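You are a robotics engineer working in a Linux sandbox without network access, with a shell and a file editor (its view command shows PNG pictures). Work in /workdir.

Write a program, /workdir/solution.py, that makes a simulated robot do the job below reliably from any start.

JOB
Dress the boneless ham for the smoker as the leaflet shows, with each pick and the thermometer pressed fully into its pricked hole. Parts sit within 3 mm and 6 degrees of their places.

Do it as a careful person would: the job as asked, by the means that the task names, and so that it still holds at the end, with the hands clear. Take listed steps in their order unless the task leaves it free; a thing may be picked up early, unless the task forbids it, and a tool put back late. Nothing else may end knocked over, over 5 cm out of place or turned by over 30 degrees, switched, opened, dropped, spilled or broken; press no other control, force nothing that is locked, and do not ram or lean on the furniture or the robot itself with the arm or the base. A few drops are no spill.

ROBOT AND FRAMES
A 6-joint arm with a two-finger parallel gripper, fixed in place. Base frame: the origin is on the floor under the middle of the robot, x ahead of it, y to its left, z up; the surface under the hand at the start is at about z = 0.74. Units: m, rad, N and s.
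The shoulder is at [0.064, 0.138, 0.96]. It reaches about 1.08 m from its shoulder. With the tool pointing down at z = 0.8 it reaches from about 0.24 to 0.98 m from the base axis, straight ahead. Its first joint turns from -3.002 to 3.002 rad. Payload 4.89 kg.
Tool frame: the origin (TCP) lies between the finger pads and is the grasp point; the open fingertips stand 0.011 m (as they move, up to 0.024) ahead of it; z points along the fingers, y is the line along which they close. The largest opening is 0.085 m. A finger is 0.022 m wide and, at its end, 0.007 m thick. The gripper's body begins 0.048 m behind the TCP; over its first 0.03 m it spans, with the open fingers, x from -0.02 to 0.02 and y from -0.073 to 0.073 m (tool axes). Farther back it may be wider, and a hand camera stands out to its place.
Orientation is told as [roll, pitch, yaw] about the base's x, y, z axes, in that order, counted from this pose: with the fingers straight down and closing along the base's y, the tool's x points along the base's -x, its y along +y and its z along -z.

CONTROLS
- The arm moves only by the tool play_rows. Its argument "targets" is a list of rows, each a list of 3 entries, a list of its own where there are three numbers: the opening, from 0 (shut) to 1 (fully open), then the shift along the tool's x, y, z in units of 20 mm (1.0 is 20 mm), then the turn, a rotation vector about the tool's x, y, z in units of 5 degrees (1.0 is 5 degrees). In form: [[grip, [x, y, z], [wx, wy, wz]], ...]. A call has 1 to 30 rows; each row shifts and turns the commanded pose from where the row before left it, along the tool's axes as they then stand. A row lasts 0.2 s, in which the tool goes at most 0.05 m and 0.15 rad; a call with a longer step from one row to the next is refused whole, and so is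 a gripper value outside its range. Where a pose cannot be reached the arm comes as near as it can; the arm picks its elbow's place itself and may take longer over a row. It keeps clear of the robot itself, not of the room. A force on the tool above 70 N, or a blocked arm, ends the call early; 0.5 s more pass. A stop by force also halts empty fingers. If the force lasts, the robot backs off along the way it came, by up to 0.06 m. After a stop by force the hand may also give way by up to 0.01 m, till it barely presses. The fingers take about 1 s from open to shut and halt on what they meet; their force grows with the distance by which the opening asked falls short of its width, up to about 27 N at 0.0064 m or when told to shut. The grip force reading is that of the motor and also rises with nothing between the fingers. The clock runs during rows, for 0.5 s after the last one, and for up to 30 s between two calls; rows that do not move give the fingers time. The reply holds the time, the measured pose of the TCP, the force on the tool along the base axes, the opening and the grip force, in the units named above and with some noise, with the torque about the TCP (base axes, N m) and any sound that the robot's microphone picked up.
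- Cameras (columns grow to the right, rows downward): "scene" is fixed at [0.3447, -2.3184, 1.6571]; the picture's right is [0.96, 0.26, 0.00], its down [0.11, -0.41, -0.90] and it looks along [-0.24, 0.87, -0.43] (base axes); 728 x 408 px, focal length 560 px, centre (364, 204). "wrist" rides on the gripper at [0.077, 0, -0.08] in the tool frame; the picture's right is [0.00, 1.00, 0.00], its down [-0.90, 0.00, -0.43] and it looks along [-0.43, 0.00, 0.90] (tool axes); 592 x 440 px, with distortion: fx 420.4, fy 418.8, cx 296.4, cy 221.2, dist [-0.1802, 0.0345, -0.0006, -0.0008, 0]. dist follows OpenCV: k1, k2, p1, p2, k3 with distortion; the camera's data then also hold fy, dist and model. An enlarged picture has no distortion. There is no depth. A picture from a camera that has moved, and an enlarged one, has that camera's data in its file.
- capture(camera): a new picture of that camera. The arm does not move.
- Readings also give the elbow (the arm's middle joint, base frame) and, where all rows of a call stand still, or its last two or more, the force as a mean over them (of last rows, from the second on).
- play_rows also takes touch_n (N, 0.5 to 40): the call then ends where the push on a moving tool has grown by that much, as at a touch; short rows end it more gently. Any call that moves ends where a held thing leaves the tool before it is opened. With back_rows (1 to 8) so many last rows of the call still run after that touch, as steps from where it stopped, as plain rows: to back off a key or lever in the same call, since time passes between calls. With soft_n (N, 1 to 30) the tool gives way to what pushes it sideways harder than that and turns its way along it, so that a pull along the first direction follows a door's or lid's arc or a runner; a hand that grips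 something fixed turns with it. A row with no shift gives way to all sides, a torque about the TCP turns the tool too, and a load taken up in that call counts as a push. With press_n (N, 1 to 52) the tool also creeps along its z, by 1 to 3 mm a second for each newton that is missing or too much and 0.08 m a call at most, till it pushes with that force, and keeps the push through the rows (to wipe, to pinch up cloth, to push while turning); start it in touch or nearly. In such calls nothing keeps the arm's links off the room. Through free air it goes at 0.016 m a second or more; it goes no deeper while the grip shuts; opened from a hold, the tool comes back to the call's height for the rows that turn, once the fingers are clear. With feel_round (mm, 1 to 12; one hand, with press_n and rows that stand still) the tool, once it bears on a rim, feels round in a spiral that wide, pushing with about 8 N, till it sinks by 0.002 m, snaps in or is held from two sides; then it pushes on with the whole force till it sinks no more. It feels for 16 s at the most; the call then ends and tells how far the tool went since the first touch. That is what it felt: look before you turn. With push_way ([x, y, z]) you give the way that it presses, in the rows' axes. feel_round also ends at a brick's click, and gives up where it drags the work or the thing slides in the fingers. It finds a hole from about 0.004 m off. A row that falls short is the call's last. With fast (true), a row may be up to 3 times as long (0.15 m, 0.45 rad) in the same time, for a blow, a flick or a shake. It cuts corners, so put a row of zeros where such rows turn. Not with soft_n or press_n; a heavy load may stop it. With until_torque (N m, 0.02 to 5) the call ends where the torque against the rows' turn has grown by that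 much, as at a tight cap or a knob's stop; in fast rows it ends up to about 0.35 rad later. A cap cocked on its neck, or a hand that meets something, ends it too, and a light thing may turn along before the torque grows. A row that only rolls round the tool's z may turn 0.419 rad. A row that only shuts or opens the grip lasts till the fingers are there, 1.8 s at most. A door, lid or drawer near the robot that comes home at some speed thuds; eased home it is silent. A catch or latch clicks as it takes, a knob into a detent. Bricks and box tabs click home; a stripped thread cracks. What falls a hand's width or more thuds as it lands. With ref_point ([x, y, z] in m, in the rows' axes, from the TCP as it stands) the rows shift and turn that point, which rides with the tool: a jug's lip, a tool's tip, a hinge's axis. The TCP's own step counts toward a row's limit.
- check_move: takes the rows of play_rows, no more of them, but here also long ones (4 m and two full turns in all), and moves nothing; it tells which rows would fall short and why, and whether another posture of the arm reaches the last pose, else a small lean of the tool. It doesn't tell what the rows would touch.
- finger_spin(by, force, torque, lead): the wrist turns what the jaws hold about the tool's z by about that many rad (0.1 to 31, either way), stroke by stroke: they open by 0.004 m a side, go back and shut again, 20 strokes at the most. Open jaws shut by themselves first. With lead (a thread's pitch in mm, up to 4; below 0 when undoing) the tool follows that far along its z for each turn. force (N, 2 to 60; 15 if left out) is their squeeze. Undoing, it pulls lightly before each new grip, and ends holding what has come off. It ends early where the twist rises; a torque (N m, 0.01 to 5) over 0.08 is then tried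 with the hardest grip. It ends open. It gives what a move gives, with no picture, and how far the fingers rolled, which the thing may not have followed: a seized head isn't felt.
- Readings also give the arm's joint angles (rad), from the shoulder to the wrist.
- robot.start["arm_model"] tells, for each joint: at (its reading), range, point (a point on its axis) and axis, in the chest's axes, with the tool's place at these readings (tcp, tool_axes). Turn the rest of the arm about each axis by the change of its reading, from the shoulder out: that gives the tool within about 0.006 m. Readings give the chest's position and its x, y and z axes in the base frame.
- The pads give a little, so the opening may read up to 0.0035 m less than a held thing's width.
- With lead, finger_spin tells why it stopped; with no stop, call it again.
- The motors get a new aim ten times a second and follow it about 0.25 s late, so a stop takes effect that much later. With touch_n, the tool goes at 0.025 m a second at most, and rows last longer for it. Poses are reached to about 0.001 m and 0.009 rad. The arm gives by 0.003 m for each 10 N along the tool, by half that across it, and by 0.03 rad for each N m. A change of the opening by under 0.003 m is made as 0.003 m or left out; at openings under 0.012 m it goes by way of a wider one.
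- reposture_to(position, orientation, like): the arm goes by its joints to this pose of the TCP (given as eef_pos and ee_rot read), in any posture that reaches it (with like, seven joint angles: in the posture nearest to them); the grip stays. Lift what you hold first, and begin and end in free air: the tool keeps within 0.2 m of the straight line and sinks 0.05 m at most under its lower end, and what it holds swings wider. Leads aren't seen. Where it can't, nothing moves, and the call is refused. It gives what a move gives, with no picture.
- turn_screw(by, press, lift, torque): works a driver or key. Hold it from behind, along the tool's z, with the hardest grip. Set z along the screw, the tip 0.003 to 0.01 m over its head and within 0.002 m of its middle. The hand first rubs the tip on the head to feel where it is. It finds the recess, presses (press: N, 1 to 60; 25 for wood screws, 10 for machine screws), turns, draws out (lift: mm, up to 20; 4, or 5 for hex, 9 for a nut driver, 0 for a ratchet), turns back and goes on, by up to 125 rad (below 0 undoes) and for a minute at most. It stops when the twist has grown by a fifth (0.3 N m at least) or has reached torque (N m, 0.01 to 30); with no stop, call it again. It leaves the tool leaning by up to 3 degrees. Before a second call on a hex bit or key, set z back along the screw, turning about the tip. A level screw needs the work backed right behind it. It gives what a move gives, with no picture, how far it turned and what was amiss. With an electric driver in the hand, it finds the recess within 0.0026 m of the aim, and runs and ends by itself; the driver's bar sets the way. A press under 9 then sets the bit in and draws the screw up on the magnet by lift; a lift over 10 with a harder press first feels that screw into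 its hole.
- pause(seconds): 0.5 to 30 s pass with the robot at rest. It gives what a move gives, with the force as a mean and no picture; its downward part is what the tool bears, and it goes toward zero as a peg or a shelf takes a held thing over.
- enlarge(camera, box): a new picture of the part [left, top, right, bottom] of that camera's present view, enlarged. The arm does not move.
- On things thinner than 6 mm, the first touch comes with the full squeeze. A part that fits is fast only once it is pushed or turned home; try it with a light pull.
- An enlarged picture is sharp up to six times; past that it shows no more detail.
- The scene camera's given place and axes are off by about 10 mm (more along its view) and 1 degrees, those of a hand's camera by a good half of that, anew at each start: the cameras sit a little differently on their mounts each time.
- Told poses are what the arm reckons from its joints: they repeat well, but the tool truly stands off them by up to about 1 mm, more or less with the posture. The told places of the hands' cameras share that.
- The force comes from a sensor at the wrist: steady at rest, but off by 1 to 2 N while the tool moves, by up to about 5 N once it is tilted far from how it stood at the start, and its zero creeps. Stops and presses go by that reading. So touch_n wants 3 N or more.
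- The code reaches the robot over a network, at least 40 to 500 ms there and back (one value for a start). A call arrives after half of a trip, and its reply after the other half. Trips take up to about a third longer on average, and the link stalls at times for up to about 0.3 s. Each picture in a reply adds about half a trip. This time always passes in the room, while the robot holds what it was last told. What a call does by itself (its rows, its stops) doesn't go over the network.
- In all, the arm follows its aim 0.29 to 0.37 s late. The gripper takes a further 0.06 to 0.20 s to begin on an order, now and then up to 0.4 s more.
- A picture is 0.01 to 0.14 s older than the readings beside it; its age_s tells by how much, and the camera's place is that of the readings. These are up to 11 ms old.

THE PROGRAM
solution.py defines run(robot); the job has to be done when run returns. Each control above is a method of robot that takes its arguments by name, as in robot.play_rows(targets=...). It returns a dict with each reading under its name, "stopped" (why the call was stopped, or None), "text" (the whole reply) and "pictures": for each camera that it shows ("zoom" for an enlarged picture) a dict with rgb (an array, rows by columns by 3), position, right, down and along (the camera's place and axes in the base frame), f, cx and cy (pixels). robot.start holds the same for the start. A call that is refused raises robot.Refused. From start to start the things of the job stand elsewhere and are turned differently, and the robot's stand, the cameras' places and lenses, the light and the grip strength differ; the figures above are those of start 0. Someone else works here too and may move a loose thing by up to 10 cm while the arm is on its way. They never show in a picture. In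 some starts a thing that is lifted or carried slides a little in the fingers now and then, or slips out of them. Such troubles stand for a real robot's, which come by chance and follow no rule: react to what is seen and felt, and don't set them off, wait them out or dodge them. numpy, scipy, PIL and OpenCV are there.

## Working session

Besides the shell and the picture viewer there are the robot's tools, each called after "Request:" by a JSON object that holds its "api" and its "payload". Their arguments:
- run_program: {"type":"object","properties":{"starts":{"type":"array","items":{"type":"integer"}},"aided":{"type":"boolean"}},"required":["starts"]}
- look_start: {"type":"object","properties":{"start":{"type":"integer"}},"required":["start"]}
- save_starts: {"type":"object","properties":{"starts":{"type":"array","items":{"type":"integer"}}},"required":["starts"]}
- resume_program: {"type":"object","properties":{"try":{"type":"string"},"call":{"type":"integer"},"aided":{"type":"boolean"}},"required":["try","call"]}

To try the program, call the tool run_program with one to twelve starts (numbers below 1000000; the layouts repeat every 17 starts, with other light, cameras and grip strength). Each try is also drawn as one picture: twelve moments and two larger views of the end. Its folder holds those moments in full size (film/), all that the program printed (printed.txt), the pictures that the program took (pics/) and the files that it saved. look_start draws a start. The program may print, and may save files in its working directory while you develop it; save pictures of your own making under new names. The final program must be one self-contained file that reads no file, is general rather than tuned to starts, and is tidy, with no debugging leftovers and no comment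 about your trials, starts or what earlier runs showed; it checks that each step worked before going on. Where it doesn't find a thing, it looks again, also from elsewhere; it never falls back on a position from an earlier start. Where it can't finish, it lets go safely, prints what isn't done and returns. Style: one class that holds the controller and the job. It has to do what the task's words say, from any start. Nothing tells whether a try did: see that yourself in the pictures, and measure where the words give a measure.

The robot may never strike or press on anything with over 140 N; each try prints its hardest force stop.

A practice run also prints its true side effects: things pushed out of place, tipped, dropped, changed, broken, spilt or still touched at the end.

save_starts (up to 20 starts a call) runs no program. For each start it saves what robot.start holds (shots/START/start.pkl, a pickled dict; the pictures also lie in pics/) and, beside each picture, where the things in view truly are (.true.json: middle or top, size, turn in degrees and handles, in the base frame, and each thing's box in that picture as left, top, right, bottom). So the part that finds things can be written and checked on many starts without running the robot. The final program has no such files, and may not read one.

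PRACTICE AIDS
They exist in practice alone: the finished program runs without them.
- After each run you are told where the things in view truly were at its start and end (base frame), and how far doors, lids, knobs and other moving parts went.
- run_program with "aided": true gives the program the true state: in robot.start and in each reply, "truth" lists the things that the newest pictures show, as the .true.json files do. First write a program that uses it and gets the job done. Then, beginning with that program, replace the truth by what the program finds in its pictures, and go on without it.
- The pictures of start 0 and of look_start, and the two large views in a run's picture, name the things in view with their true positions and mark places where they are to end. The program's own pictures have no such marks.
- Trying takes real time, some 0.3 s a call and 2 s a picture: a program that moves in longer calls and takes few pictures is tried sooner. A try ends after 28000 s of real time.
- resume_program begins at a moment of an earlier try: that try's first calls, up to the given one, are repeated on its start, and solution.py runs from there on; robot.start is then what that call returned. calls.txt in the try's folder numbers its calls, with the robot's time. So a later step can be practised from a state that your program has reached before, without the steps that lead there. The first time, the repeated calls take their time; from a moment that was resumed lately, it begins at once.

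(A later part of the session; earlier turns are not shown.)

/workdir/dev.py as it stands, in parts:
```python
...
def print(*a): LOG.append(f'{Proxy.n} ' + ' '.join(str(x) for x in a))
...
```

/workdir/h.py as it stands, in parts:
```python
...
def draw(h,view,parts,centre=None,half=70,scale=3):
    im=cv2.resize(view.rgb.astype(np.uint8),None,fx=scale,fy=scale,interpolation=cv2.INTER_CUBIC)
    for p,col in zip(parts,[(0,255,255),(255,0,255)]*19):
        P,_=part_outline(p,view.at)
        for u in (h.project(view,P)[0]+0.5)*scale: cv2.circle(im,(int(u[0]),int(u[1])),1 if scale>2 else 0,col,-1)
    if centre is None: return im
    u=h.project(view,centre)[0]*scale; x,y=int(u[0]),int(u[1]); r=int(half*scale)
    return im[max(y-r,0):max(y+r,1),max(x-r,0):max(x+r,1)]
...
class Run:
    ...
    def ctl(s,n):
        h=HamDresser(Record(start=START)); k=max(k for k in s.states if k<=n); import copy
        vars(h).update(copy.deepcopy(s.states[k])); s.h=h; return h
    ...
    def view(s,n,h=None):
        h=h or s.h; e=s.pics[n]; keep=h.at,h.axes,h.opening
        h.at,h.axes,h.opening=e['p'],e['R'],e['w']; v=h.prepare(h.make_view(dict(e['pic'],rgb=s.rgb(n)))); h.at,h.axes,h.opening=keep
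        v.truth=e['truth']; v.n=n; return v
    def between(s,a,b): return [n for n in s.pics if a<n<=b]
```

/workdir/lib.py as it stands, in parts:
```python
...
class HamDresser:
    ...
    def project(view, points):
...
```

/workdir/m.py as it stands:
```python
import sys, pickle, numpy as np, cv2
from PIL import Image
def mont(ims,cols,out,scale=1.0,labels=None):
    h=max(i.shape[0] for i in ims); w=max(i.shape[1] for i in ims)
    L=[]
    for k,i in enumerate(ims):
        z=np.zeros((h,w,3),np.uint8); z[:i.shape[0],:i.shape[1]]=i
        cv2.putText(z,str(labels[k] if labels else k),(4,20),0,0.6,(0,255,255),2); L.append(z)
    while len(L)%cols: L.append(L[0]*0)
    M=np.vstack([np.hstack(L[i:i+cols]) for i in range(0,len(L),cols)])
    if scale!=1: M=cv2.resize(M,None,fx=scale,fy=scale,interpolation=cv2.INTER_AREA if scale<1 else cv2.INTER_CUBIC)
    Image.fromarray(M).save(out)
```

```bash
cd /workdir && awk '$1>127 && $1<330' runs/018_start14/log.txt | grep -v survey | cut -c1-150 | head -60; grep -h grips runs/018_start*/log.txt | grep ' 69.5>' | cut -c1-80 | awk '{$1="";print}' | sort | column -c 200
```

```text
145 == advance ring [2, 3, 4] t=362
151 examine ring m0.59 M2.09 err [-0.3 -1.9 -0.9] dtilt 1 tilt 0 moved [-0.1  0.2 -1.1]
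151 take ring cost 0.5 D w 70 open 84 lean -1 ay -0.00 tilt 0 
154   feel 6.0 True [ 0.2  0.4 -0.2] F [ 0.   0.8 -0.1]
156   stop: stopped in row 2: the held thing left the tool; the commanded pose is now the measured one F [-0.1  1.3  0.8]
158   grips  69.5>69.8:0.0 64.5>65.1:2.9 61.2>63.6:9.9
159   last look 0.54 held w 63.2 asked 61.2 f 9.7
161 measure m 0.31 lean 1 dat [ 0.  -0.5  0.9] dtip [ 0.2 -0.6  0.9] err [-0.5 -2.5 -1. ] dtilt 1 tilt 1
163   feel 4.0 True [0.5 0.2 0.5] F [ 0.2  0.9 -0.2]
166 released m0.57 off [-0.8  1.2 -0. ] letgo [0.5 0.2 2.5] err [-1.2 -1.1 -1. ] dtilt 2 tilt 0
166 == advance ring [3, 4] t=424
172 examine ring m0.59 M2.08 err [-0.4 -2.2 -0.5] dtilt 2 tilt 0 moved [-0.2  0.2 -1.3]
172 take ring cost 0.2 D w 70 open 84 lean -2 ay 0.00 tilt 1 
175   feel 6.0 True [-0.1  0.8 -0.1] F [-0.1  1.   0.1]
178   grips  69.5>69.8:0.0 64.5>65.1:7.7 61.2>64.0:14.9
179   last look 0.49 held w 64.0 asked 61.2 f 14.6
181 measure m 0.28 lean 1 dat [0.  0.1 1.6] dtip [0.3 0.6 1.6] err [-0.9 -1.1 -1. ] dtilt 3 tilt 2
183   feel 4.0 True [ 0.1  0.4 -0.2] F [ 0.4  1.1 -0.2]
186 released m0.55 off [ 1.1 -0.3 -0. ] letgo [0.1 0.4 1.8] err [-0.3 -1.4 -0.5] dtilt 1 tilt 0
186 == advance ring [4] t=474
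192 examine ring m0.51 M1.90 err [-1.3 -1.2 -1.6] dtilt 3 tilt 0 moved [-0.2  0.1  1.1]
192 take ring cost 1.0 D w 70 open 84 lean 3 ay 0.00 tilt 0 
195   feel 6.0 True [ 0.6 -0.3  0.3] F [0.2 0.9 0.1]
198   stop: stopped in row 2: the held thing left the tool; the commanded pose is now the measured one F [-0.4  1.4  0. ]
199   grips  69.5>69.8:0.0 64.5>65.1:0.1 61.2>62.4:1.0
201 Trying again: the jaws missed the ring.
219 == advance ring [4] t=542
225 examine ring m0.46 M1.74 err [ 1.4 -2.5 -3.6] dtilt 5 tilt 0 moved [ 0.9  0.2 -0.8]
225 sweep ring [-19.8 -19.8   0. ] 0
228   feel 5.0 True [0.2 0.1 0.8] F [-0.1  0.9  0. ]
229   feel 6.0 True [0.5 0.6 1. ] F [-0.1  0.9  0.3]
230   feel 6.0 True [-0.3  0.6  1.2] F [-0.1  1.3 -0.9]
231 == advance ring [4] t=621
237 examine ring m0.46 M1.74 err [-1.3 -0.8 -3.7] dtilt 9 tilt 0 moved [-3.   2.2 -0.1]
237 sweep ring [-27.    7.2   0. ] 0
240   feel 5.0 True [ 0.7  0.4 -0.1] F [0.2 0.7 0.4]
241   feel 6.0 True [0.9 0.2 0.6] F [ 0.2  1.2 -0.3]
242   feel 6.0 True [0.3 0.8 0.3] F [-0.5  0.8  0.3]
243 == advance ring [4] t=683
249 examine ring m0.46 M1.77 err [ 1.  -1.6 -3.2] dtilt 4 tilt 0 moved [ 1.7 -0.2  0.5]
249 sweep ring [ 7.2 27.   0. ] 0
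252   feel 5.0 True [-0.5  0.1  0.9] F [ 0.   1.2 -0.6]
253   feel 6.0 True [-0.7 -0.1  1. ] F [ 0.2  0.6 -0.4]
254   feel 6.0 True [-0.1  0.5  1. ] F [ 0.6  0.7 -0.5]
255 == advance ring [4] t=737
261 examine ring m0.46 M1.52 err [ 1.  -1.3 -4.3] dtilt 12 tilt 0 moved [-1.5  0.1 -1.1]
261 sweep ring [-26.9  26.9   0. ] 0
264   feel 5.0 True [ 0.1 -0.  -0.3] F [ 0.4  0.8 -0.1]
265   feel 6.0 True [0.5 0.1 0.2] F [ 0.6  1.2 -0.3]
266   feel 6.0 True [0.6 0.2 0.2] F [-0.2  0.9  0.2]
267 == advance ring [4] t=801
273 examine ring m0.47 M1.78 err [-1.5 -0.8 -3.4] dtilt 1 tilt 16 moved [-11.8   7.3  -2.2]
273 take ring cost 0.9 D w 70 open 84 lean 15 ay 0.00 tilt 9 
275 Trying again: the ring has moved.
293 == advance ring [4] t=853
299 examine ring m0.47 M1.81 err [-0.2 -1.6 -1.8] dtilt 4 tilt 16 moved [1.6 0.1 1.4]
299 take ring cost 0.7 D w 70 open 84 lean 18 ay -0.00 tilt 10 
302   feel 6.0 True [ 0.2 -0.7  0.3] F [ 0.   1.5 -0.6]
305   stop: stopped in row 2: the held thing left the tool; the commanded pose is now the measured one F [0.6 1.8 0.1]
306   grips  69.5>69.8:0.0 64.5>65.1:1.2 61.2>62.0:5.7bash: column: command not found
```

```bash
cd /workdir && sed -n 52,62p runs/018_start14/calls.txt
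```

```text
52 135.1 s play_rows
53 135.3 s capture
54 139.5 s play_rows
55 141.1 s play_rows
56 143.2 s play_rows
57 144.4 s play_rows
58 145.8 s play_rows
59 148.0 s play_rows
60 150.0 s play_rows
61 153.0 s play_rows
62 154.2 s pause
```

```bash
cd /workdir && export OMP_NUM_THREADS=1; cat > t28.py <<'E'
from h import *
R=Run('018_start14'); ims=[]
for a,b,c in [(45,51,51),(79,85,85),(112,118,118),(145,151,151),(166,172,172),(186,192,192),(219,225,225),(255,261,261)]:
    h=R.ctl(a); ns=R.between(a,b); v=R.view(ns[0]); 
    ray=v.axes[:,2] if hasattr(v,'axes') else None
    T=[t for t in v.truth if 'ring' in t['name']]
    t=min(T,key=lambda t:np.linalg.norm(h.project(v,np.array(t['centre']))[0]-[296,220]))
    print(a,t['name'],np.array(t['centre'])*1000,t.get('size'),t.get('turn'),t['tilt'])
    ims.append(draw(h,v,[],np.array(t['centre']),half=85,scale=2))
mont(ims,4,'tmp/p.png',1)
E
python t28.py; grep -h grips runs/018_start*/log.txt | grep ' 69.5>' | awk '{$1="";$2="";print}' | sort | tr '\n' '|'; grep -i "side effects" -r runs/018_start14/*.txt | head
```

```text
45 pineapple ring [100. 677. 758.] [0.068, 0.07, 0.012] None 0
79 pineapple ring [ 51. 552. 758.] [0.068, 0.07, 0.012] None 0
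112 pineapple ring [101. 676. 758.] [0.068, 0.07, 0.012] None 0
145 pineapple ring [217. 750. 758.] [0.068, 0.07, 0.012] None 0
166 pineapple ring [ 51. 552. 758.] [0.068, 0.07, 0.012] None 0
186 pineapple ring [101. 676. 758.] [0.068, 0.07, 0.012] None 0
219 pineapple ring [100. 676. 758.] [0.068, 0.07, 0.012] None 0
255 pineapple ring [ 70. 688. 758.] [0.068, 0.07, 0.012] None 0
  69.5>69.1:0.0 64.5>66.0:6.7|  69.5>69.1:0.1 64.5>66.5:4.6|  69.5>69.3:0.1 64.5>66.3:5.2|  69.5>69.4:0.0 64.5>64.7:0.6 61.2>62.0:4.2|  69.5>69.4:0.1 64.5>65.5:1.8 61.2>63.2:11.1|  69.5>69.6:0.0 64.5>66.4:5.1|  69.5>69.6:0.1 64.5>66.3:4.6|  69.5>69.6:0.2 64.5>66.8:5.2|  69.5>69.6:0.4 64.5>66.8:8.3|  69.5>69.6:0.5 64.5>66.7:5.6|  69.5>69.6:0.6 64.5>66.7:7.9|  69.5>69.6:0.8 64.5>67.2:7.8|  69.5>69.7:0.0 64.5>66.4:3.9|  69.5>69.7:0.4 64.5>67.1:7.0|  69.5>69.8:0.0 64.5>65.1:0.1 61.2>62.4:1.0|  69.5>69.8:0.0 64.5>65.1:1.2 61.2>62.0:5.7|  69.5>69.8:0.0 64.5>65.1:2.4 61.2>63.2:9.9|  69.5>69.8:0.0 64.5>65.1:2.9 61.2>63.6:9.9|  69.5>69.8:0.0 64.5>65.1:7.7 61.2>64.0:14.9|  69.5>69.8:0.0 64.5>65.5:1.5 61.2>63.2:9.9|  69.5>69.9:0.0 64.5>65.3:0.0 61.2>61.2:0.3|  69.5>69.9:0.0 64.5>66.4:10.0|  69.5>69.9:0.0 64.5>66.4:9.8|  69.5>69.9:0.1 64.5>65.5:1.4 61.2>63.5:7.6|  69.5>69.9:0.2 64.5>65.5:6.5|  69.5>70.0:0.0 64.5>65.2:2.7 61.2>63.1:11.2|  69.5>70.0:0.0 64.5>66.4:4.5|  69.5>70.0:0.0 64.5>66.5:4.7|  69.5>70.0:0.0 64.5>66.8:7.0|  69.5>70.0:0.1 64.5>66.5:10.1|  69.5>70.0:0.1 64.5>66.5:8.4|  69.5>70.0:0.1 64.5>66.7:7.1|  69.5>70.0:0.1 64.5>67.1:7.3|  69.5>70.0:1.2 64.5>66.8:7.8|  69.5>70.1:0.0 64.5>66.5:10.8|  69.5>70.1:0.0 64.5>66.5:8.5|  69.5>70.1:0.0 64.5>66.8:8.5|  69.5>70.1:0.1 64.5>64.8:0.0 61.2>61.9:0.0|  69.5>70.1:0.1 64.5>66.5:4.5|  69.5>70.1:0.1 64.5>66.5:6.0|  69.5>70.1:0.1 64.5>66.8:7.9|  69.5>70.1:0.2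 64.5>66.9:8.2|  69.5>70.1:0.8 64.5>66.8:7.1|  69.5>70.3:0.0 64.5>66.5:7.1|  69.5>70.3:0.0 64.5>67.3:8.3|  69.5>70.3:0.1 64.5>66.5:9.9|  69.5>70.3:0.1 64.5>67.2:6.8|  69.5>70.4:0.0 64.5>66.4:6.6|  69.5>70.4:0.0 64.5>66.8:6.6|  69.5>70.4:0.0 64.5>67.2:4.5|  69.5>70.4:0.1 64.5>66.4:8.0|  69.5>70.4:0.1 64.5>67.2:7.2|  69.5>70.5:0.0 64.5>66.5:9.5|  69.5>70.5:0.1 64.5>66.4:7.4|  69.5>70.5:0.1 64.5>66.7:7.7|  69.5>70.5:0.1 64.5>67.3:5.0|  69.5>70.6:0.0 64.5>66.3:10.8|
```

View /workdir/tmp/p.png

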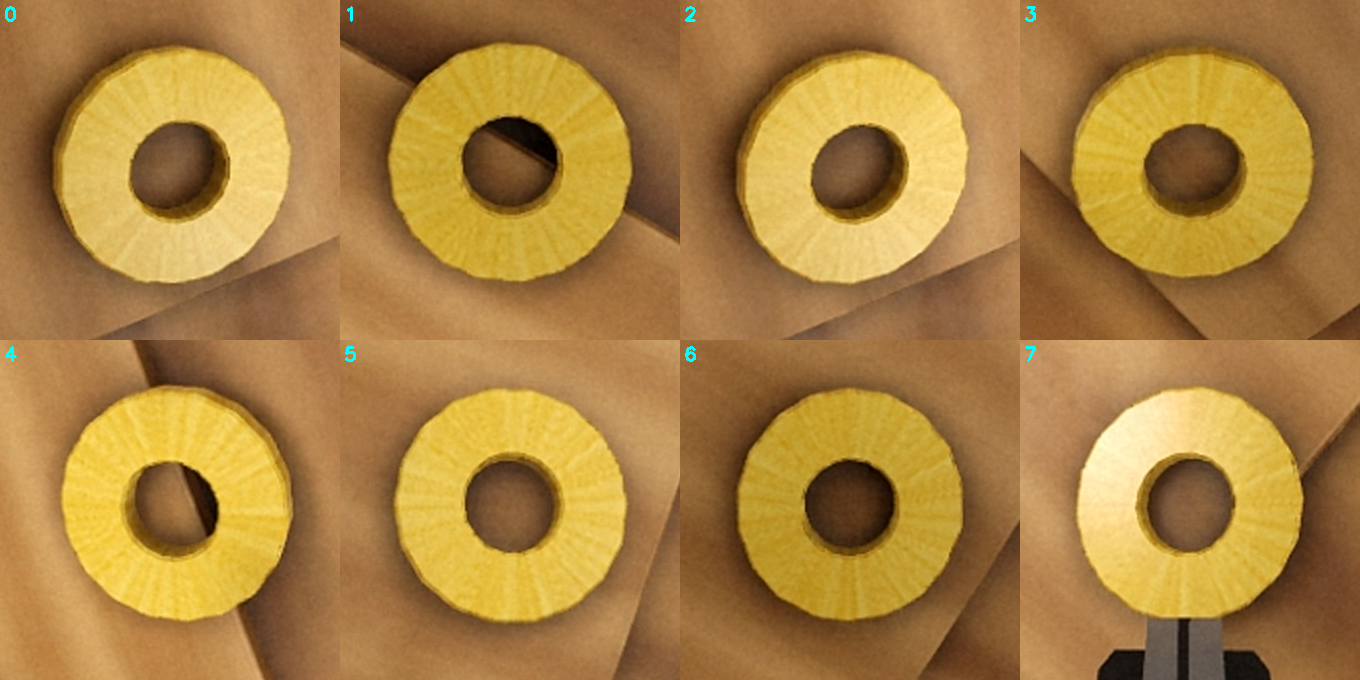

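```bash
cd /workdir && for r in 013 014 015 016 017 018; do echo run $r; ls -d runs/${r}_* 2>/dev/null | wc -l; grep -h -A12 "take ring" runs/${r}_start*/log.txt 2>/dev/null | grep "last look" | awk '{printf "%s/%s/%s ", $7,$9,$11}'; echo; grep "ring slipped\|missed the ring" runs/${r}_start*/log.txt | cut -c1-100; done 2>/dev/null
```

```text
run 013
8

run 014
5

run 015
8
67.1/66.2/2.8 67.7/66.2/4.4 67.7/66.2/3.1 68.0/66.2/3.1 20.9/18.7/5.5 67.5/66.2/3.4 67.5/66.2/2.8 67.5/66.2/3.6 67.5/66.2/3.2 65.6/62.9/6.7 20.9/18.7/4.5 67.2/66.2/4.2 67.7/66.2/4.6 67.2/66.2/3.1 67.2/66.2/6.2 64.3/62.9/8.3 20.4/18.7/6.1 65.1/62.9/8.7 67.3/66.2/3.6 67.3/66.2/5.1 65.7/62.9/8.7 21.1/18.7/5.2 67.5/66.2/2.7 67.5/66.2/2.9 68.0/66.2/4.0 65.5/62.9/8.5 67.5/66.2/3.6 21.3/18.7/6.3 67.3/66.2/2.8 67.6/66.2/4.0 67.6/66.2/5.3 67.6/66.2/3.4 67.6/66.2/3.5 67.3/66.2/3.7 21.2/18.7/5.2 67.7/66.2/3.8 67.2/66.2/2.1 65.3/62.9/8.2 67.7/66.2/4.6 20.9/18.7/5.9 67.6/66.2/4.1 67.6/66.2/5.0 67.6/66.2/4.1 67.6/66.2/3.4 67.2/66.2/5.2 67.6/66.2/5.4 67.6/66.2/4.0 67.6/66.2/4.5 20.9/18.7/6.6 
runs/015_start10/log.txt:77 Trying again: the ring slipped out of the fingers.
runs/015_start3/log.txt:149 Trying again: the jaws missed the ring.
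run 016
1

run 017
1

run 018
12
66.8/64.5/6.7 66.8/64.5/6.7 66.4/64.5/3.3 67.1/64.5/5.9 66.5/64.5/9.0 66.5/64.5/10.4 66.5/64.5/5.4 66.5/64.5/7.9 67.2/64.5/6.4 66.8/64.5/7.9 66.0/64.5/4.3 66.8/64.5/7.9 66.3/64.5/9.9 63.2/61.2/9.7 64.0/61.2/14.6 66.5/64.5/7.6 66.0/64.5/4.0 66.8/64.5/8.0 66.0/64.5/6.5 66.5/64.5/9.1 66.5/64.5/9.1 66.5/64.5/3.9 66.5/64.5/7.6 66.7/64.5/6.7 66.7/64.5/5.7 66.7/64.5/6.4 66.7/64.5/7.4 67.2/64.5/6.8 66.8/64.5/5.0 66.8/64.5/7.6 67.2/64.5/6.9 66.4/64.5/5.7 67.2/64.5/5.0 66.9/64.5/8.1 66.4/64.5/4.3 66.4/64.5/9.0 66.8/64.5/6.4 66.4/64.5/6.8 66.4/64.5/4.5 66.4/64.5/7.1 66.4/64.5/9.3 66.4/64.5/9.5 66.1/64.5/5.3 67.3/64.5/6.7 66.0/64.5/4.3 66.7/64.5/6.8 66.3/64.5/5.0 
runs/018_start10/log.txt:80 Trying again: the jaws missed the ring.
runs/018_start14/log.txt:61 Trying again: the jaws missed the ring.
runs/018_start14/log.txt:94 Trying again: the jaws missed the ring.
runs/018_start14/log.txt:127 Trying again: the jaws missed the ring.
runs/018_start14/log.txt:201 Trying again: the jaws missed the ring.
runs/018_start14/log.txt:308 Trying again: the jaws missed the ring.
runs/018_start14/log.txt:393 Trying again: the jaws missed the ring.
runs/018_start3/log.txt:81 Trying again: the jaws missed the ring.
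runs/018_start7/log.txt:100 Trying again: the jaws missed the ring.
runs/018_start8/log.txt:99 Trying again: the jaws missed the ring.
```

```bash
cd /workdir && for s in 5 6 7 10; do echo == $s; grep -B5 -A1 "slipped\|left the tool" runs/018_start$s/log.txt | grep -v "examine\|survey" | cut -c1-130 | head -40; done
```

```text
== 5
309 take kumquat cost 1.4 P w 22 open 36 lean 100 ay -0.00 tilt 0 
312   feel 6.0 True [ 0.   0.1 -0.5] F [0.  0.1 0.1]
314   grips  22.0>22.0:0.1 18.7>20.8:6.1
315   last look 0.49 held w 20.8 asked 18.7 f 3.2
315 pivot
316   stop: stopped in row 9: the held thing left the tool; the commanded pose is now the measured one F [0.3 1.3 1.3]
317 Trying again: stopped in row 9: the held thing left the tool; the commanded pose is now the measured one.
== 6
179 take cherry cost 1.7 P w 22 open 36 lean 101 ay -0.00 tilt 0 
182   feel 6.0 True [-0.5 -0.2  0. ] F [ 0.2 -0.2 -0.4]
184   grips  22.0>22.1:0.5 18.7>21.1:7.3
185   last look 0.55 held w 21.1 asked 18.7 f 6.8
185 pivot
187   stop: stopped in row 19: the held thing left the tool; the commanded pose is now the measured on F [ 0.2 -0.8  0.4]
188 Trying again: the cherry slipped out of the fingers.
== 7
85 released m0.63 off [-0.3 -0.8  0. ] letgo [ 0.1 -0.2  3.7] err [-1.   0.2  0.3] dtilt 3 tilt 0
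85 == advance ring [4] t=213
91 take ring cost 0.6 D w 70 open 84 lean -1 ay -0.00 tilt 1 
94   feel 6.0 True [-0.3 -0.7  0.7] F [ 0.   0.9 -0.4]
96   stop: stopped in row 2: the held thing left the tool; the commanded pose is now the measured one F [ 0.4  0.2 -0.1]
98   grips  69.5>70.0:0.0 64.5>65.2:2.7 61.2>63.1:11.2
--
329 take kumquat cost 1.9 P w 22 open 30 lean 100 ay 0.00 tilt 0 
332   feel 6.0 True [ 0.3 -0.7  0.5] F [ 0.3  0.2 -1.1]
334   grips  22.0>22.0:0.1 18.7>21.6:6.1
335   last look 0.55 held w 21.6 asked 18.7 f 6.1
335 pivot
336   stop: stopped in row 9: the held thing left the tool; the commanded pose is now the measured one F [-0.4 -0.4 -1.2]
337 Trying again: stopped in row 9: the held thing left the tool; the commanded pose is now the measured one.
== 10
394 take kumquat cost 1.3 P w 22 open 36 lean 101 ay -0.00 tilt 0 
397   feel 6.0 True [0.5 0.2 0.5] F [ 0.1  1.5 -0.6]
399   grips  22.0>22.1:0.1 18.7>21.1:10.8
400   last look 0.51 held w 21.1 asked 18.7 f 10.1
400 pivot
401   stop: stopped in row 12: the held thing left the tool; the commanded pose is now the measured on F [ 0.4  0.3 -0.9]
402 Trying again: stopped in row 12: the held thing left the tool; the commanded pose is now the measured one.
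```

```bash
cd /workdir && cat src/40_plan.py
```

```text
    # ---------------------------------------------------------------- planning

    def grip_choices(self, part):
        """All the ways to set the jaws on a part, with what each is good for and its cost in free air."""
        first, second = across(part.axis)
        steep = abs(part.axis[2]) > 0.8
        rolls = np.arange(0, 360, 15) if steep else np.add.outer((0, 180), (0, -15, 15, -30, 30)).ravel()
        tilts = (0, -12, 12) if part.kind == "ring" else (0, -15, 15, -30, 30, -40, 40, -50, 50)
        best_depth = (2 if part.kind == "ring" else 7) * MM
        columns = []
        for name, station, width, skews, reluctance in GRIPS[part.kind]:
            roll, skew, tilt, shift, depth, spare = box_corners(
                [rolls * DEG, np.array(skews) * DEG, np.array(tilts) * DEG, np.array([0, -4, 4, -7, 7]) * MM,
                 np.array([3, 6, 9]) * MM, np.array([14, 8, 4]) * MM]).T
            jaws = (np.cos(skew)[:, None] * (np.cos(roll)[:, None] * first + np.sin(roll)[:, None] * second)
                    + np.sin(skew)[:, None] * part.axis)
            back = unit(UP - jaws * jaws[:, 2:])
            way = -np.cos(tilt)[:, None] * back + np.sin(tilt)[:, None] * np.cross(back, jaws)
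            axes = np.stack([np.cross(jaws, way), jaws, way], -1)
            at = (part.at + station * MM * part.axis + shift[:, None] * axes[..., 0]
                  + (depth - finger_reach(width * MM))[:, None] * way)
            ahead, _, along = (part.axis @ axes).T
            lean = np.arctan2(ahead, along)
            square = (name == "head") & (np.abs(skew) < 11 * DEG)
            direct = square & ((lean > 15 * DEG) & (lean < 48 * DEG) | (part.kind == "ring"))
            pivot = square & (lean > 15 * DEG) & (lean < 117 * DEG) & (shift > -5 * MM) & (part.kind in PICKS)
            span = (name == "ends") * width * MM / 2
            stray, sunk = np.abs(shift) + span * np.abs(ahead), depth - span * np.abs(along)
            stick_free = (name != "head") | ((11 * MM + np.abs(shift)) * np.abs(np.tan(skew)) < 8.5 * MM)
            use = np.select([direct, pivot], [PLACE, PIVOT], LAY_DOWN)
            cost = (reluctance + np.choose(use, [0, 1, 4]) + 3 * np.abs(skew) + 0.6 * np.abs(tilt)
                    + 2 * np.abs(jaws[:, 2]) + stray / (6 * MM) + np.abs(sunk - best_depth) / (6 * MM)
                    + ((14 * MM - spare) / (8 * MM)) ** 2 + direct * (part.kind != "ring") * 2 * np.abs(lean - 30 * DEG)
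                    + 0.15 * np.abs(self.roll_of(at, axes)) + 0.25 * self.setbacks * self.rng.random(len(at)))
            keep = (np.abs(jaws[:, 2]) < 0.55) & (stray < 7.5 * MM) & (sunk > 2.2 * MM) & stick_free
            columns.append([x[keep] for x in (cost, at, axes, back, use, np.full(len(at), width * MM),
                                              np.full(len(at), station * MM),
                                              np.minimum(width * MM + spare, WIDEST))])
        return Record(**dict(zip(("cost", "at", "axes", "back", "use", "width", "station", "opening"),
                                 map(np.concatenate, zip(*columns)))))

    def plan_grip(self, part, most=np.inf, instead=None):
        """The cheapest grip that the hand has room for on a part, or on one thought to lie there instead of it."""
        choices, fixed = self.grip_choices(part), self.obstacles(loose=False)
        others = [other for other in self.loose if other is not (instead or part)]
        tips = np.stack([np.stack([x + 0 * choices.width, side * (choices.opening / 2 + out),
                                   finger_reach(choices.opening)], -1)
                         for x in (-11 * MM, 11 * MM) for side in (1, -1) for out in (0, 6.8 * MM)], 1)
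        possible = np.flatnonzero((choices.cost < most) & (gaps_to(fixed, carried(choices.at, choices.axes, tips)) > MM))
        possible = possible[self.reachable(choices.at[possible], choices.axes[possible])]
        possible = possible[np.argsort(choices.cost[possible])]
        best = None
        for first in range(0, len(possible), 200):
            batch = possible[first:first + 200]
            if choices.cost[batch[0]] >= most:
                break
            bound = choices.cost[batch].copy()
            for opening in np.unique(choices.opening[batch]):
                rows = choices.opening[batch] == opening
                skin = carried(choices.at[batch[rows]], choices.axes[batch[rows]], self.hand_model(opening).sparse)
                bound[rows] += crowding(gaps_to(fixed, skin), gaps_to(others, skin), gaps_to([part], skin))
            for number in np.argsort(bound):
                if bound[number] >= most:
                    break
                grip = Record(**{name: values[batch[number]] for name, values in vars(choices).items()})
                self.weigh_grip(grip, part, fixed, others)
                if grip.cost < most:
                    best, most = grip, grip.cost - 0.3
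        return best

    def weigh_grip(self, grip, part, fixed, others):
        """Adds to a grip's cost for what its way in and out comes close to, and notes the parts in its way."""
        rises = np.array([0, 5, 12, 22, 35, 50, 65])[:, None] * MM * grip.back
        axes = np.tile(grip.axes, (len(rises), 1, 1))
        open_hand = carried(grip.at + rises, axes, self.hand_model(grip.opening).dense).reshape(1, -1, 3)
        shut_hand = carried(grip.at[None], axes[:1], self.hand_model(grip.width).dense)
        hand = np.hstack([open_hand, shut_hand])
        lifted = gaps_to(fixed, (part_skin(part) + rises[:, None]).astype(np.float32))
        gaps = [gaps_to([other], hand)[0] for other in others] + [FAR]
        grip.blockers = [other for other, gap in zip(others, gaps) if gap < TOUCH]
        grip.cost += (crowding(gaps_to(fixed, hand)[0], min(gaps), gaps_to([part], open_hand)[0])
                      + max(min(lifted[0], 0) - lifted.min(), 0) / (1.5 * MM))
        if not self.reachable(grip.at + rises[-1], grip.axes):
            grip.cost = np.inf

    def pivot_edges(self):
        """Points on the top edges of the racks and the block, each with the bearing that leads off its edge."""
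        for box, side in itertools.product(BOARD_BOXES[1:], range(4)):
            outward, along = heading(side * np.pi / 2), heading((side + 1) * np.pi / 2)
            depth, length = np.abs([outward, along]) @ np.diff(box).ravel() / 2
            for shift in np.linspace(18 * MM - length, length - 18 * MM, 7) if length > 0.05 else [0]:
                edge = box.mean(1) + depth * outward + shift * along
                yield self.on_board(*edge[:2], box[2, 1]), self.board[2] + side * np.pi / 2

    def plan_pivot(self):
        """Poses that rest the held pick's knob on an edge and swing the hand round the fruit."""
        held, dip = self.held, 25 * DEG
        start = np.arctan2(held.axis[0], held.axis[2])
        fixed, plans = self.obstacles(loose=False), []
        for edge, yaw in self.pivot_edges():
            centre = edge + KNOB_REST[held.kind] * heading(yaw, dip) + 6 * MM * heading(yaw, dip - np.pi / 2)
            resting = part_skin(Record(kind=held.kind, at=centre, axis=heading(yaw, dip)))
            free_end = resting[(resting - centre) @ heading(yaw, dip) > 0]
            if gaps_to(fixed, free_end[None])[0] < 4 * MM:
                continue
            for end in np.array([30, 38, 46]) * DEG:
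                leans = np.linspace(start, end, 14)
                ahead, way = heading(yaw, dip + leans - np.pi / 2), heading(yaw, dip + leans)
                axes = np.stack([ahead, np.cross(way, ahead), way], -1)
                at = centre - axes @ held.at
                if not self.reachable(at + [[[0, 0, 0]], [[0, 0, 0.04]]], axes).all():
                    continue
                hand = carried(at[::-3], axes[::-3], self.hand_model(self.opening).dense)
                gap = gaps_to(fixed, hand).min()
                room = min(gaps_to(self.loose, hand).min(), gaps_to(self.loose, resting[None])[0])
                if gap > 1.5 * MM and room > 3 * MM:
                    cost = (end / (8 * DEG) + max(4 - gap / MM, 0) + max(15 - room / MM, 0) / 5
                            + 0.3 * abs(self.roll_of(at[0], axes[0])) + 2 * np.linalg.norm(at[0] - self.at))
                    plans.append((cost, at, axes))
        if not plans:
            raise Trouble("there is no free edge to turn the pick on")
        return min(plans, key=lambda plan: plan[0])[1:]

    def plan_placing(self, centre):
        """The best pose in which to hold the part upright with its head at this centre, or a little higher."""
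        held = self.held
        yaw, rise = box_corners([np.arange(0, 360, 7.5) * DEG, np.array([0, 2, 4, 6]) * MM]).T
        axes = turn(yaw[:, None] * UP) @ shortest_turn(TOOL_DOWN @ held.axis, -UP) @ TOOL_DOWN
        at = centre + rise[:, None] * UP - axes @ held.at
        gap = np.minimum(self.clearance(at, axes, self.opening), self.clearance(at, axes, self.release_opening()))
        roll = self.roll_of(at, axes)
        cost = (np.maximum(8 - gap / MM, 0) + 3 * np.maximum(2.5 - gap / MM, 0) + 1.6 * rise / MM
                + 0.3 * np.abs(roll - self.roll_of(self.aim, self.aim_axes)) + 2 * np.maximum(np.abs(roll) - 2.4, 0))
        good = self.reachable(at, axes) & self.reachable(at + 0.06 * UP, axes) & (gap > TOUCH)
        if not good.any():
            raise Trouble(f"the hand has no room to set the {held.kind} in")
        best = np.where(good, cost, np.inf).argmin()
        return at[best], axes[best]

    def release_opening(self):
        return min(self.opening + 11 * MM, WIDEST)

    def plan_lay_down(self):
        """A pose from which to let go of the held part so that it comes to lie in the open."""
        held = self.held
        spots = self.placed(self.board, box_corners([(-0.33, -0.29, -0.25, -0.21), (-0.09, -0.045, 0, 0.045, 0.09), (0.012,)]))
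        spots = np.vstack([spots, self.placed(self.board, box_corners([(-0.46, 0.46), (-0.12, -0.04, 0.04), (0,)]))])
        yaw, pitch = box_corners([np.arange(0, 360, 20) * DEG, np.arange(-60, 61, 10) * DEG]).T
        axes = hand_axes(yaw, pitch)
        lowest = [(points @ axes[:, 2].T).min(0) for points in
                  (part_skin(held), self.hand_model(self.opening).dense - MM * UP)]
        height = MM - np.minimum(lowest[0], lowest[1] - 1.5 * MM)
        middle = held.at + held.axis * part_length(held) / 4
        fall = height + axes[:, 2] @ held.at - SHAPES[held.kind][0][3] * (held.kind != "ring")
        slope = np.abs(axes[:, 2] @ held.axis)
        unease = fall / (5 * MM) + 3 * (1 - slope if held.kind == "ring" else slope) + np.abs(pitch)
        room = np.min([np.full(len(spots), 0.1)] + [part_gap(other, spots) for other in self.loose], 0)
        cost = unease + 40 * (0.1 - room[:, None]) + 3 * np.linalg.norm(spots - self.on_board(-0.26, 0), axis=1)[:, None]
        at = spots[:, None] + height[:, None] * UP - (axes @ middle) * [1, 1, 0]
        axes = np.broadcast_to(axes, (*cost.shape, 3, 3))
        cost = cost + 0.3 * np.abs(self.roll_of(at, axes)) + 0.3 * self.rng.random(cost.shape)
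        cost[~(self.reachable(at, axes) & self.reachable(at + 0.06 * UP, axes))] = np.inf
        clear = []
        for flat in np.argsort(cost, axis=None)[:1500]:
            pose = at.reshape(-1, 3)[flat], axes.reshape(-1, 3, 3)[flat]
            hand = carried(pose[0][None], pose[1][None], self.hand_model(self.release_opening()).dense)
            lying = moved(held, *pose)
            walls = self.walls(self.loose)
            if (cost.flat[flat] < np.inf and gaps_to(self.obstacles(), hand)[0] > MM and gaps_to(walls, hand)[0] > 8 * MM
                    and gaps_to(walls, part_skin(lying)[None])[0] > 15 * MM):
                regrip = self.plan_grip(lying, most=5)
                clear.append(pose)
                if regrip and regrip.use != LAY_DOWN:
                    return pose
                if len(clear) > 30:
                    break
        if not clear:
            raise Trouble(f"there is no room to lay the {held.kind} down")
        return clear[0]

    def sweeps(self, part, way, axes, aside):
        """The pushes that the closed fingertips have room for along one line, each with its cost and outcome."""
        fixed, others = self.obstacles(loose=False), [other for other in self.loose if other is not part]
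        skin, hand = part_skin(part), self.hand_model(0.0).dense
        tips, hand = hand[hand[:, 2] > -15 * MM] @ axes.T, hand @ axes.T
        drop = min(part.at[2] - skin[:, 2].min(),
                   *(ray_entry(solid.planes, part.at, -UP[None])[0] for solid in self.solids.values()))
        level = part.at + (finger_reach(0) + 4 * MM - drop) * UP + aside * np.cross(UP, way)
        approach = level + np.arange(-120, 0, 2)[:, None] * MM * way
        apart = gaps_to([part], approach[:, None] + tips)
        start, contact = approach[(apart < 5 * MM).argmax() - 1], approach[(apart < 0).argmax()]
        way_in = start + np.arange(0, HOVER, 0.01)[:, None] * UP
        if (apart.min() > 0 or gaps_to(fixed, (start + hand)[None])[0] < 1.5 * MM
                or not self.reachable(way_in, axes).all()
                or gaps_to(self.obstacles(), way_in[:, None] + hand).min() < 1.5 * MM):
            return
        shifts = np.arange(0, 0.19, 0.01)[:, None] * way
        hands, skins = (contact + shifts)[:, None] + hand, skin + shifts[:, None]
        gaps, scraping = np.minimum.accumulate(gaps_to(fixed, hands)), gaps_to(fixed, skins)
        jostled = [(np.minimum(gaps_to([other], hands), gaps_to([other], skins)) < 0) for other in others]
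        free = np.logical_and.accumulate(
            (gaps > 1.5 * MM) & (scraping > min(scraping[0], 0) - 1.5 * MM) & self.on_work_top(part.at + shifts, 0.07)
            & self.reachable(contact + shifts, axes) & self.reachable(contact + shifts + HOVER * UP, axes))
        for step in np.flatnonzero(free)[2:]:
            pushed = Record(kind=part.kind, at=part.at + shifts[step], axis=part.axis)
            room = gaps_to(self.walls(others), pushed.at[None, None])[0]
            blockers = [other for other, met in zip(others, jostled) if met[1:step + 1].any()]
            cost = (step / 5 + max(4 - gaps[step] / MM, 0) + 2.5 * len(blockers) + abs(aside) / (5 * MM)
                    - room / (3 * MM) + 0.3 * abs(self.roll_of(start, axes)) + self.setbacks * self.rng.random())
            yield Record(cost=cost, use=SWEEP, start=start, end=contact + shifts[step], axes=axes, pushed=pushed,
                         blockers=blockers)

    def plan_sweep(self, part):
        """A straight push with the closed fingertips that brings a part to where it can be gripped."""
        lines = itertools.product(self.board[2] + np.arange(0, 360, 30) * DEG, np.arange(4) * np.pi / 2,
                                  np.array([0, -3, 3, -6, 6, -9, 9]) * MM)
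        plans = [plan for yaw, quarter, aside in lines
                 for plan in self.sweeps(part, heading(yaw), hand_axes(yaw + quarter), aside)]
        plans.sort(key=lambda plan: plan.cost)
        tried = []
        for plan in plans:
            if len(tried) < 10 and all(np.linalg.norm(plan.pushed.at - at) > 15 * MM for at in tried):
                tried.append(plan.pushed.at)
                if self.plan_grip(plan.pushed, 7, instead=part):
                    return plan
        return plans[0] if plans else None

    def plan_access(self, part):
        """A grip or a sweep for a part, and the loose part that should be moved out of its way first, if any."""
        for plan_for in (self.plan_grip, self.plan_sweep):
            plan = plan_for(part)
            for blocker in plan.blockers if plan else []:
                grip = self.plan_grip(blocker)
                if grip and not grip.blockers:
                    return plan, blocker
            if plan and (plan.use == SWEEP or not plan.blockers):
                return plan, None
        raise Trouble(f"the hand has no room to get at the {part.kind}")

    def walls(self, parts):
        """The things that stand up from the table and the board, and these parts."""
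        return [solid for name, solid in self.solids.items() if name not in ("table", "board")] + parts
```

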